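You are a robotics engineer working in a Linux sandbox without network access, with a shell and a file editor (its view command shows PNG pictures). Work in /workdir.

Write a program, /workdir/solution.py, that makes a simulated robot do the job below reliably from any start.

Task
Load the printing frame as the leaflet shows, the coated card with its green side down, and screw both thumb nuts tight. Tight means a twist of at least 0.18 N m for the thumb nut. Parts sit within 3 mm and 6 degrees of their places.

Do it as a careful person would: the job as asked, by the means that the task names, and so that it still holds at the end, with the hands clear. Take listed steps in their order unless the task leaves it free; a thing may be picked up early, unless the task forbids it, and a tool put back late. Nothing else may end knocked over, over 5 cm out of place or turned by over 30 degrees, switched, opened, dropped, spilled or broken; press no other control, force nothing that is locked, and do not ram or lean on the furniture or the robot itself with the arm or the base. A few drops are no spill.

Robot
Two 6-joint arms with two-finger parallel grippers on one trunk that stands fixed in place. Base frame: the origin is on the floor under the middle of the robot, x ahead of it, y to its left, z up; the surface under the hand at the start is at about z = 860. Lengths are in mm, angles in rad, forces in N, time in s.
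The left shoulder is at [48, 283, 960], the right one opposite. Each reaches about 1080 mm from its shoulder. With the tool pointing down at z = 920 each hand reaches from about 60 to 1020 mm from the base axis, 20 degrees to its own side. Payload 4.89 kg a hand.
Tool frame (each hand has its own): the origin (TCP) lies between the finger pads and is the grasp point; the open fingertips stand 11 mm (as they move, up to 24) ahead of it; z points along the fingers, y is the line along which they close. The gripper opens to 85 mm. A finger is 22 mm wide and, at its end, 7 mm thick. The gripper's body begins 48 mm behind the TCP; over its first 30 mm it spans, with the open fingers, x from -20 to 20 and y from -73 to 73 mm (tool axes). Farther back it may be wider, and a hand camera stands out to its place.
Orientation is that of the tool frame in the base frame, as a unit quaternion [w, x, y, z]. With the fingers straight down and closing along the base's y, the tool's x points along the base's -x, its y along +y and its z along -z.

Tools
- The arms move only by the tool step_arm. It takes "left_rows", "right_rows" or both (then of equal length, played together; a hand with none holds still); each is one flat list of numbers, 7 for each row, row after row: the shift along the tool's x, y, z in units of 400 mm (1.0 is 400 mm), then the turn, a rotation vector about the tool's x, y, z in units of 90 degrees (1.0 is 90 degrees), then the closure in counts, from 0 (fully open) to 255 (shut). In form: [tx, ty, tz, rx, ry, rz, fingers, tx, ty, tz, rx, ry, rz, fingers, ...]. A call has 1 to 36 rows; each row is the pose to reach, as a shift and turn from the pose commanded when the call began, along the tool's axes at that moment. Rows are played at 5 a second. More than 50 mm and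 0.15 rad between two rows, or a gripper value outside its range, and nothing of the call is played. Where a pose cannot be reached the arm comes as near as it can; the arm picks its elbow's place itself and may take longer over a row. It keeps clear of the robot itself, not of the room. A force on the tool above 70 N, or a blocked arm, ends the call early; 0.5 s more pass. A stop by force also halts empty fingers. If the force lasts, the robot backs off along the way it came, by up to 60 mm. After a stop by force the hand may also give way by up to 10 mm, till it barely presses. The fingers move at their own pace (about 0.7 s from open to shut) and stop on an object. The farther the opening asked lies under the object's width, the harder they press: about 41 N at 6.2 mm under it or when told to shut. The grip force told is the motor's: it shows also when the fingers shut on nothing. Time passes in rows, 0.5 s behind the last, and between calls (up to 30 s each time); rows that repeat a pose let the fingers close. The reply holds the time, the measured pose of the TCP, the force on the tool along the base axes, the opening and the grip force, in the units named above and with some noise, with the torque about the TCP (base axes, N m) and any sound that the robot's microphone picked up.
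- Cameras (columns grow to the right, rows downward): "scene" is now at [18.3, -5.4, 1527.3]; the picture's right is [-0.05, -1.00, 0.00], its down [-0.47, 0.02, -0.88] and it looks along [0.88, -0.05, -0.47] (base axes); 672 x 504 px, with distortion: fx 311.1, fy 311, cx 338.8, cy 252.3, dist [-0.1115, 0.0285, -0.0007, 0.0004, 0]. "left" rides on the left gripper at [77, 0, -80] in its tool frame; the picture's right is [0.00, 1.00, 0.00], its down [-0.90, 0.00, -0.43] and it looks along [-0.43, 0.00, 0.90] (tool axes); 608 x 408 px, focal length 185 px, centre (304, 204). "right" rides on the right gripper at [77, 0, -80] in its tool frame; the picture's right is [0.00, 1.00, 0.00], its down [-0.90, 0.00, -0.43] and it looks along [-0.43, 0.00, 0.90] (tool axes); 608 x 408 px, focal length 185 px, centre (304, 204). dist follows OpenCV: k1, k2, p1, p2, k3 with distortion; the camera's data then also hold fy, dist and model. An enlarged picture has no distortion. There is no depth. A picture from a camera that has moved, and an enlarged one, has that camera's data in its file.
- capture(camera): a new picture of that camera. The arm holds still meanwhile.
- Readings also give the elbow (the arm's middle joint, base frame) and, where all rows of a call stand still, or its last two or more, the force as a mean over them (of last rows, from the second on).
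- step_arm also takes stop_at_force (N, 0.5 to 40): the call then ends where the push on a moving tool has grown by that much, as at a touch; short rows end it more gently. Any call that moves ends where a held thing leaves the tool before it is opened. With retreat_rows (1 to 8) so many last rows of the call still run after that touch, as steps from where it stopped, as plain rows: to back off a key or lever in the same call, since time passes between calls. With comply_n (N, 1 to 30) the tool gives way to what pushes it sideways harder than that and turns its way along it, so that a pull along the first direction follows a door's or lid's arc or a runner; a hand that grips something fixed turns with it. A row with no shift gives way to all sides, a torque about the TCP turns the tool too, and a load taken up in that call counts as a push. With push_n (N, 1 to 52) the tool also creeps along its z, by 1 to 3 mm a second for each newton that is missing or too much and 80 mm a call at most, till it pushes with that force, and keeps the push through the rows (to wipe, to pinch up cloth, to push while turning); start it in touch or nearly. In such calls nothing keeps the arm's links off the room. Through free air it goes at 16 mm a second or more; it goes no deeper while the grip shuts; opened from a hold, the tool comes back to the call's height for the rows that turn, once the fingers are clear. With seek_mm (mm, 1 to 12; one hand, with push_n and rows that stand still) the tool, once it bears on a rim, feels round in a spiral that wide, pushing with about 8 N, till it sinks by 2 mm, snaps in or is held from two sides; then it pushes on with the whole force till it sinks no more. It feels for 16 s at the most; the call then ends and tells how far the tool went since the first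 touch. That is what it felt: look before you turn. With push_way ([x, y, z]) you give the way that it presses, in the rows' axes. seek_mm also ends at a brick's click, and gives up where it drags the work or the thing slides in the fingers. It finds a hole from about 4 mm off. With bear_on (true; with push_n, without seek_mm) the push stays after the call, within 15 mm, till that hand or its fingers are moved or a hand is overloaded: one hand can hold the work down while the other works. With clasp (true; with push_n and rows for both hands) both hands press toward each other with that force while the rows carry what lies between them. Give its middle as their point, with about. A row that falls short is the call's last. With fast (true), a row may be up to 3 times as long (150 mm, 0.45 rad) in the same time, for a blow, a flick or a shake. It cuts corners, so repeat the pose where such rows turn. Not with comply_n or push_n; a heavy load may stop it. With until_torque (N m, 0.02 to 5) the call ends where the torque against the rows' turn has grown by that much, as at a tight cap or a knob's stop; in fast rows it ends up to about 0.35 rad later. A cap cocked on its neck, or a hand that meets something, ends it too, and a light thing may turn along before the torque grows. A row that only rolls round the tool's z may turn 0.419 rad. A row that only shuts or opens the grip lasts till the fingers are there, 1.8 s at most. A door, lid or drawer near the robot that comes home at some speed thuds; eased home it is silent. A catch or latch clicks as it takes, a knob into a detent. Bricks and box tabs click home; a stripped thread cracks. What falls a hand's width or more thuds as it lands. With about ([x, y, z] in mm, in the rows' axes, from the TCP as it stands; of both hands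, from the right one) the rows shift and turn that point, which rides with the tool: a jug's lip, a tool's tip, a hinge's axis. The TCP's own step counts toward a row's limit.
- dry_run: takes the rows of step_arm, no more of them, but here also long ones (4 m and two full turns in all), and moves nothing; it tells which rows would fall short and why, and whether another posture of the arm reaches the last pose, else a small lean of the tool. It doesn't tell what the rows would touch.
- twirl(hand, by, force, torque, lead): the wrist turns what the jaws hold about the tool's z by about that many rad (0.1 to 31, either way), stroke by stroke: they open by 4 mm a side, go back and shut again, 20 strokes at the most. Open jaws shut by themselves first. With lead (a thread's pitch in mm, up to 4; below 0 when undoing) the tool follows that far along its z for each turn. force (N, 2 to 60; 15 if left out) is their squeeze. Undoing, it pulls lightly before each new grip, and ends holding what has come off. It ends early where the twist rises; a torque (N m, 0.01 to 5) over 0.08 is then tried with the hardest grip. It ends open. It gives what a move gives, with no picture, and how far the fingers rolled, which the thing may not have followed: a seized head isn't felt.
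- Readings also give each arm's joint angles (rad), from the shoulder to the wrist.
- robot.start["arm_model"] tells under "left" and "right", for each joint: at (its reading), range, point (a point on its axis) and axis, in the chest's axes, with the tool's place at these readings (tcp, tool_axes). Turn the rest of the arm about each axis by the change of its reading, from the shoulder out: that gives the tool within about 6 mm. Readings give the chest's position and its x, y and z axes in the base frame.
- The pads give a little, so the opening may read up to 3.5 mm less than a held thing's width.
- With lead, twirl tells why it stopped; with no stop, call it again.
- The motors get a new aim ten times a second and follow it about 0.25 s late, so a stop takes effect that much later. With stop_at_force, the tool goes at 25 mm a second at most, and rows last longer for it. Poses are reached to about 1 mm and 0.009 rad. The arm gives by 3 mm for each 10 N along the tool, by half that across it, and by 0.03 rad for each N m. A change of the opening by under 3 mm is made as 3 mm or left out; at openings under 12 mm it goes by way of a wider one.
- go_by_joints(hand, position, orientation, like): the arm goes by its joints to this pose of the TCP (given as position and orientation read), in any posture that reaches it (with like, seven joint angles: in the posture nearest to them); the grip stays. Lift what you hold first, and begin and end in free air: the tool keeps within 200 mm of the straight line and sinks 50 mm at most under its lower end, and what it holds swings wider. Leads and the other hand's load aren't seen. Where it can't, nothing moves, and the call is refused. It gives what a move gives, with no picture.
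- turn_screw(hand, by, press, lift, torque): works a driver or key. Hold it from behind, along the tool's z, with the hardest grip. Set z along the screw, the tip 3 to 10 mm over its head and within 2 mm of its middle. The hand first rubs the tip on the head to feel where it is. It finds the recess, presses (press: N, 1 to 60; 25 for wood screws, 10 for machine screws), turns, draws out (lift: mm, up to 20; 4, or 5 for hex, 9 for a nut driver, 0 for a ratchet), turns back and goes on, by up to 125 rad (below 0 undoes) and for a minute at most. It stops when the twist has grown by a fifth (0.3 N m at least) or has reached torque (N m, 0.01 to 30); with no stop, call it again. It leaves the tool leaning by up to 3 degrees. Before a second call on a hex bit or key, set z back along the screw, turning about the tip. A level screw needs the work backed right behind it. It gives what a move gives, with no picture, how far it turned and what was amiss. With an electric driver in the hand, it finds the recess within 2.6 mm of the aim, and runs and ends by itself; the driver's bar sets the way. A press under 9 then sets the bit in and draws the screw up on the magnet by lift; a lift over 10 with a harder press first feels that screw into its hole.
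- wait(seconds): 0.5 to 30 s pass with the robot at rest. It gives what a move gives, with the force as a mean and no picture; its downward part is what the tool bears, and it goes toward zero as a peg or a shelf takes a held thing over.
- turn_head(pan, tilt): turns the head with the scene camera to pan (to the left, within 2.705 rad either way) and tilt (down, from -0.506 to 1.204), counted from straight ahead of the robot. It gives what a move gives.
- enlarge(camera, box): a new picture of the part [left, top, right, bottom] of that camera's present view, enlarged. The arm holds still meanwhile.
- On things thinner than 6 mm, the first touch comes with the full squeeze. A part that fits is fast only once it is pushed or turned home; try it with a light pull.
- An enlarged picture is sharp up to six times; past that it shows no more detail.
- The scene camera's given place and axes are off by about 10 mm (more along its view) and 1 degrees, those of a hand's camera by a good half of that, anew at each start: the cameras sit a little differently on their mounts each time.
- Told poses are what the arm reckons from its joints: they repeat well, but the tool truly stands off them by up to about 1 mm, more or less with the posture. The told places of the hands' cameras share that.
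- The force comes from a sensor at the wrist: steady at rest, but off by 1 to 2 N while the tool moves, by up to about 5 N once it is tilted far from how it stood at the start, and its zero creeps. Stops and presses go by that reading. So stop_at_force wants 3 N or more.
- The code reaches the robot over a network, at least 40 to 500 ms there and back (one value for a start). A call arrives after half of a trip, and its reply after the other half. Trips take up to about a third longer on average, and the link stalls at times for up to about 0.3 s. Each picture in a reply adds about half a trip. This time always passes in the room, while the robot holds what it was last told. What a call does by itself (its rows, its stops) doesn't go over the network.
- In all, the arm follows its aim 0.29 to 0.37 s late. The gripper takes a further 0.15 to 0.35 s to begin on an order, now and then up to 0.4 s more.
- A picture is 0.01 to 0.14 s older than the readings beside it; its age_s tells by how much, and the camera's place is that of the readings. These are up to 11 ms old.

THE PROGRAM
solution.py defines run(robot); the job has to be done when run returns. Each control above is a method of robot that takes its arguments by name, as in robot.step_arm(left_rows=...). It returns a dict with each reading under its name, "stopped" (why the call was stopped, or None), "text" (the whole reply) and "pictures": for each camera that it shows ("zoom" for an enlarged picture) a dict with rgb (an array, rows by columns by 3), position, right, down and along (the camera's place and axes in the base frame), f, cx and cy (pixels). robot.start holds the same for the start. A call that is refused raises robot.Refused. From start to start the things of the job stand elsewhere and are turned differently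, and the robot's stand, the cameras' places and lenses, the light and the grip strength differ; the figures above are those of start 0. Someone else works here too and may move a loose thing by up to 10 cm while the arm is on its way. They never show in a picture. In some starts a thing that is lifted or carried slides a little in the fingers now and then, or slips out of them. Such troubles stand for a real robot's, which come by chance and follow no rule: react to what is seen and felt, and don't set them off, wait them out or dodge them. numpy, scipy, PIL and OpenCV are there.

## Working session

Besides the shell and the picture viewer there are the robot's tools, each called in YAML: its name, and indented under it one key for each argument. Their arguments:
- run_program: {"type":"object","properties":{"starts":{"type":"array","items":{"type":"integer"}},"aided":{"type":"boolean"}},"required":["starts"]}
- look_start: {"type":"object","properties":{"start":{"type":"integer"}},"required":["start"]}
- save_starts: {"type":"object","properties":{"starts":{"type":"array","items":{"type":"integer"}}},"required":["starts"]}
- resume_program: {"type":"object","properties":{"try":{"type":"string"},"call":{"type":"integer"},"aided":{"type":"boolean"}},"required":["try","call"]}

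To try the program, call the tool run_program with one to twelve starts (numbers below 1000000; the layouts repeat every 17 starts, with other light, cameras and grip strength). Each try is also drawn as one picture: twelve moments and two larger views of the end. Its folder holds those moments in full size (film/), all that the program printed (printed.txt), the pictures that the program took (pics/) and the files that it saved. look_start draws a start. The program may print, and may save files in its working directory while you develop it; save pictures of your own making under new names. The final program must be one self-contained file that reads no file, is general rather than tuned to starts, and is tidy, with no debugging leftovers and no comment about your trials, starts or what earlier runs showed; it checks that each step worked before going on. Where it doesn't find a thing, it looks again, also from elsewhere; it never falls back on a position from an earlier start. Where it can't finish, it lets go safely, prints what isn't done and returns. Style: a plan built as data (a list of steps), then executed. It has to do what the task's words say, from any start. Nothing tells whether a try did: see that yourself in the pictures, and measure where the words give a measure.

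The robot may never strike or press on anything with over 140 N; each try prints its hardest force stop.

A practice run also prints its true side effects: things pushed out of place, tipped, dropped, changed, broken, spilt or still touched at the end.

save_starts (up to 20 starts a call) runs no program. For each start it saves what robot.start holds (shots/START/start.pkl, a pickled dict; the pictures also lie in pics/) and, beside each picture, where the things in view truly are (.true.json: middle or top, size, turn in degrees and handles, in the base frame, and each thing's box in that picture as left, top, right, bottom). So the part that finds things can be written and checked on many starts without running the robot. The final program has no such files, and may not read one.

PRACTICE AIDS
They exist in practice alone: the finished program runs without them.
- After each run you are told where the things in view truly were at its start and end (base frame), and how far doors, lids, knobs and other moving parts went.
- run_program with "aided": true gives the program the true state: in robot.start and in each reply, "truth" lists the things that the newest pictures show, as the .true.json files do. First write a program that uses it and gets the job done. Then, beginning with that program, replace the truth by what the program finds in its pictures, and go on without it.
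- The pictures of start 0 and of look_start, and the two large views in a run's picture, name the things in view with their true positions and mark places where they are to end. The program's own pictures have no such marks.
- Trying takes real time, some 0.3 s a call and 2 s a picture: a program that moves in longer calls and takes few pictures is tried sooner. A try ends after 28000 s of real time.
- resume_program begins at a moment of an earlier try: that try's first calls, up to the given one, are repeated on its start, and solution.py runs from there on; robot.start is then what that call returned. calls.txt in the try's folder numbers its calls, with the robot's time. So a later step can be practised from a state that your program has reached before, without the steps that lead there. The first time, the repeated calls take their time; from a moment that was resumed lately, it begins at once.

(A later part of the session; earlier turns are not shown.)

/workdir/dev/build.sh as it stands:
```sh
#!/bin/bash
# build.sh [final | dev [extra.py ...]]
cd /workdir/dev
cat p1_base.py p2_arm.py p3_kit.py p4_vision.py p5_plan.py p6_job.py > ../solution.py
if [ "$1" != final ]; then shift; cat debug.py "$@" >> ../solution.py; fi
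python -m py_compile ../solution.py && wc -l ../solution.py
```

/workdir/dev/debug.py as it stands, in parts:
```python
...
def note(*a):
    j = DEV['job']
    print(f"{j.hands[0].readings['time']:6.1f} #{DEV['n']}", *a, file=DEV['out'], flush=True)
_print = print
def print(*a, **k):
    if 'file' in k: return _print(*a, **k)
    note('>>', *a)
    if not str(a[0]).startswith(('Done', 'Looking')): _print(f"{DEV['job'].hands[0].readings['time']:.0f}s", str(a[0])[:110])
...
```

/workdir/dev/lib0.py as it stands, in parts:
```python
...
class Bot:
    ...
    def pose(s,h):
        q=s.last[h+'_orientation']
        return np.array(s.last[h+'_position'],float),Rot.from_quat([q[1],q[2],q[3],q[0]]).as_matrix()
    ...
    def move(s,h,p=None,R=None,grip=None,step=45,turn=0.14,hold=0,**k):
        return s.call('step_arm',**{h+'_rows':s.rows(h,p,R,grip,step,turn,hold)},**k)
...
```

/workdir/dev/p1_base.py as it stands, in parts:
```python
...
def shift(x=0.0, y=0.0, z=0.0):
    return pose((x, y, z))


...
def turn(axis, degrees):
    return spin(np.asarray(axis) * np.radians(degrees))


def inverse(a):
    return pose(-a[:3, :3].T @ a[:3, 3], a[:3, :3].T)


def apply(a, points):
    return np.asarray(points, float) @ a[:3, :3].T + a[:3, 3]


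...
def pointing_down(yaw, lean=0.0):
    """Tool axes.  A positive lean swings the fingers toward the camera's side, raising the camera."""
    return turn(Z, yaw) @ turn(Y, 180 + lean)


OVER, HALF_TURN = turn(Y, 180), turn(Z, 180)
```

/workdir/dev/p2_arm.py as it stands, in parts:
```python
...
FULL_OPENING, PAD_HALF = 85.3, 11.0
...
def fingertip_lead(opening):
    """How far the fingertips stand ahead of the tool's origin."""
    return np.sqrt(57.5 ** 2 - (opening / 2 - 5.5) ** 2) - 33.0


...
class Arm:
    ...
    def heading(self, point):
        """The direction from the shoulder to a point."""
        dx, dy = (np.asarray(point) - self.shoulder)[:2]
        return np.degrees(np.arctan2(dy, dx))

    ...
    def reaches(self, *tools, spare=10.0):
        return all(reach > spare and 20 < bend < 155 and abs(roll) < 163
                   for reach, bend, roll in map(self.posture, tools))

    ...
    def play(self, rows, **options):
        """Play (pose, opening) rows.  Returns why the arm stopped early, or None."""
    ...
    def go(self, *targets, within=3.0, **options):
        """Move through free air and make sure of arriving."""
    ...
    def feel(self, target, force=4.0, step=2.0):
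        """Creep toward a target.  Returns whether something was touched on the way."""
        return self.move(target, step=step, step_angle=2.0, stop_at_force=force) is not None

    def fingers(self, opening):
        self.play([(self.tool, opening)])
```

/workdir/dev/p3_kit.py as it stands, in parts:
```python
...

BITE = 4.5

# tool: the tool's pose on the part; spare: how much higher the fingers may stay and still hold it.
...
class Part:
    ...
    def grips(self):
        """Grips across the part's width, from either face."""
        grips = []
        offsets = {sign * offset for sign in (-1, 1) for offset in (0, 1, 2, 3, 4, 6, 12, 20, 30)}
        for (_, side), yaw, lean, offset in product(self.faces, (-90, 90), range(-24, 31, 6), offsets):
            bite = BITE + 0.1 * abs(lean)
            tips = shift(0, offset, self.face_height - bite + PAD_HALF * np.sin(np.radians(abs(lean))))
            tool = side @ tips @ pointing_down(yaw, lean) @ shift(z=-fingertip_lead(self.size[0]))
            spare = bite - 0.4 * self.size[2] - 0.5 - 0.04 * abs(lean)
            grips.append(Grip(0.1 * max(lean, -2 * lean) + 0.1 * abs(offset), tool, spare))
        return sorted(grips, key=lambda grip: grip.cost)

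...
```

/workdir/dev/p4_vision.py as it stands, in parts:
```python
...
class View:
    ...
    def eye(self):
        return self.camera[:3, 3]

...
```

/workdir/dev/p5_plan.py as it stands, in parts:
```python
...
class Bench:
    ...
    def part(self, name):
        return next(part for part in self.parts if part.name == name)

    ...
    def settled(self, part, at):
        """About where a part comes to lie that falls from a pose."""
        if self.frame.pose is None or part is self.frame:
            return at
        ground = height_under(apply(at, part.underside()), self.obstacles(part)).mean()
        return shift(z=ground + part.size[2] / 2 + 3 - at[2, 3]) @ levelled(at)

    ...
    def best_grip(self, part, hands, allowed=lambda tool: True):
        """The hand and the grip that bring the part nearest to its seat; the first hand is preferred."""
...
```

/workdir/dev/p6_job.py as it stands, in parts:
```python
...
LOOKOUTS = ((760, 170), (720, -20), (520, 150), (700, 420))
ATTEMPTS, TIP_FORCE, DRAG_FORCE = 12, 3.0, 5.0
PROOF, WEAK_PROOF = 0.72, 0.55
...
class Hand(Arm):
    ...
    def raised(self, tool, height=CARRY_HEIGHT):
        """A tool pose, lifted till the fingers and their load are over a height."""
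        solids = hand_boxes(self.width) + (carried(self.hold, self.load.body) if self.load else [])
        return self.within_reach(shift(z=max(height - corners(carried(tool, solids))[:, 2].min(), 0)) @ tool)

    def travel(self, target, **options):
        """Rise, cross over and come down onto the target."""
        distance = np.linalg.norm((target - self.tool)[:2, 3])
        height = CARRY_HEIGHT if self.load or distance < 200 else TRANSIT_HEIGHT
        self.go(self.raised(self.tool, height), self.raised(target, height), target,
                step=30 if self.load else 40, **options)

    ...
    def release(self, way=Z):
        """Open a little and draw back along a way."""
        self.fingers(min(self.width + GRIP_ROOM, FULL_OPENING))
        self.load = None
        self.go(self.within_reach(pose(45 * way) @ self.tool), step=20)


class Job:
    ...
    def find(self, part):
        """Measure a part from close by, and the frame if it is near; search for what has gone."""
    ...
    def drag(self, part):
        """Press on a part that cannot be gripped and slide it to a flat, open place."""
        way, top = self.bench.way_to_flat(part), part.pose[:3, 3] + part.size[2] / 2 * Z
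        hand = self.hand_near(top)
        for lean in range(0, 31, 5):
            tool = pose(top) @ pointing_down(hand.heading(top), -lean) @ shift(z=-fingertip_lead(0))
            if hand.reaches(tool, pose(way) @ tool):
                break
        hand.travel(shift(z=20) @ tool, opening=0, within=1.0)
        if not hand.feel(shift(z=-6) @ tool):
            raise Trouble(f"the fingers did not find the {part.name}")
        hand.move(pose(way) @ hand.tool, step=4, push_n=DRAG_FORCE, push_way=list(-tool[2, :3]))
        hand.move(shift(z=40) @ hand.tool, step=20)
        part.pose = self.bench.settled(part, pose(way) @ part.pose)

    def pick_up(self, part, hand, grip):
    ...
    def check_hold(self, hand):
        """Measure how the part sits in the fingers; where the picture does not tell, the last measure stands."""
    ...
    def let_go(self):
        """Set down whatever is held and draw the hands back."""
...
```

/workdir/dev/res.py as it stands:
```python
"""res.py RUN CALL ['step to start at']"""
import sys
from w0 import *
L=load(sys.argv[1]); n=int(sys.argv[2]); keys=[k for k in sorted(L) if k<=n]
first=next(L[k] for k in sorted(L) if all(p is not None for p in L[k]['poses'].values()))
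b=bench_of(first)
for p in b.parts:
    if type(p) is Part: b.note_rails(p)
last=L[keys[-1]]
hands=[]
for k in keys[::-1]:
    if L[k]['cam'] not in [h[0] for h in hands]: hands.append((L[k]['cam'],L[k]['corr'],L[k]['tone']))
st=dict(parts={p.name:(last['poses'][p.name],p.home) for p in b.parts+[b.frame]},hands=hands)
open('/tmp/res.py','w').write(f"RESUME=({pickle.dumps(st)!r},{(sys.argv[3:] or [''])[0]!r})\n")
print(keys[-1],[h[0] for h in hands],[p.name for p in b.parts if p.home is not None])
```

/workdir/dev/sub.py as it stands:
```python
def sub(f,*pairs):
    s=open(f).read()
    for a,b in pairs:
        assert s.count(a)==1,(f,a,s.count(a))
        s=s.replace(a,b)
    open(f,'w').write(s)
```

View /workdir/pics/m.png

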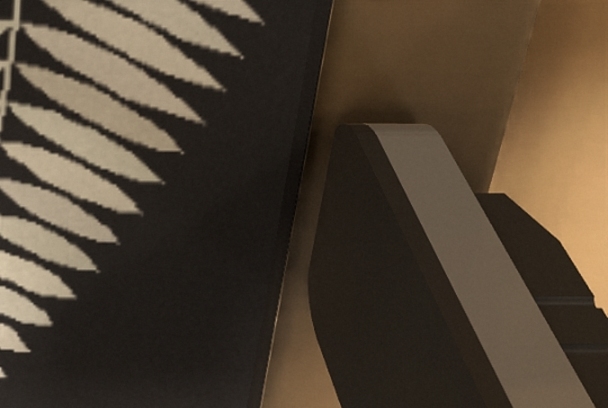

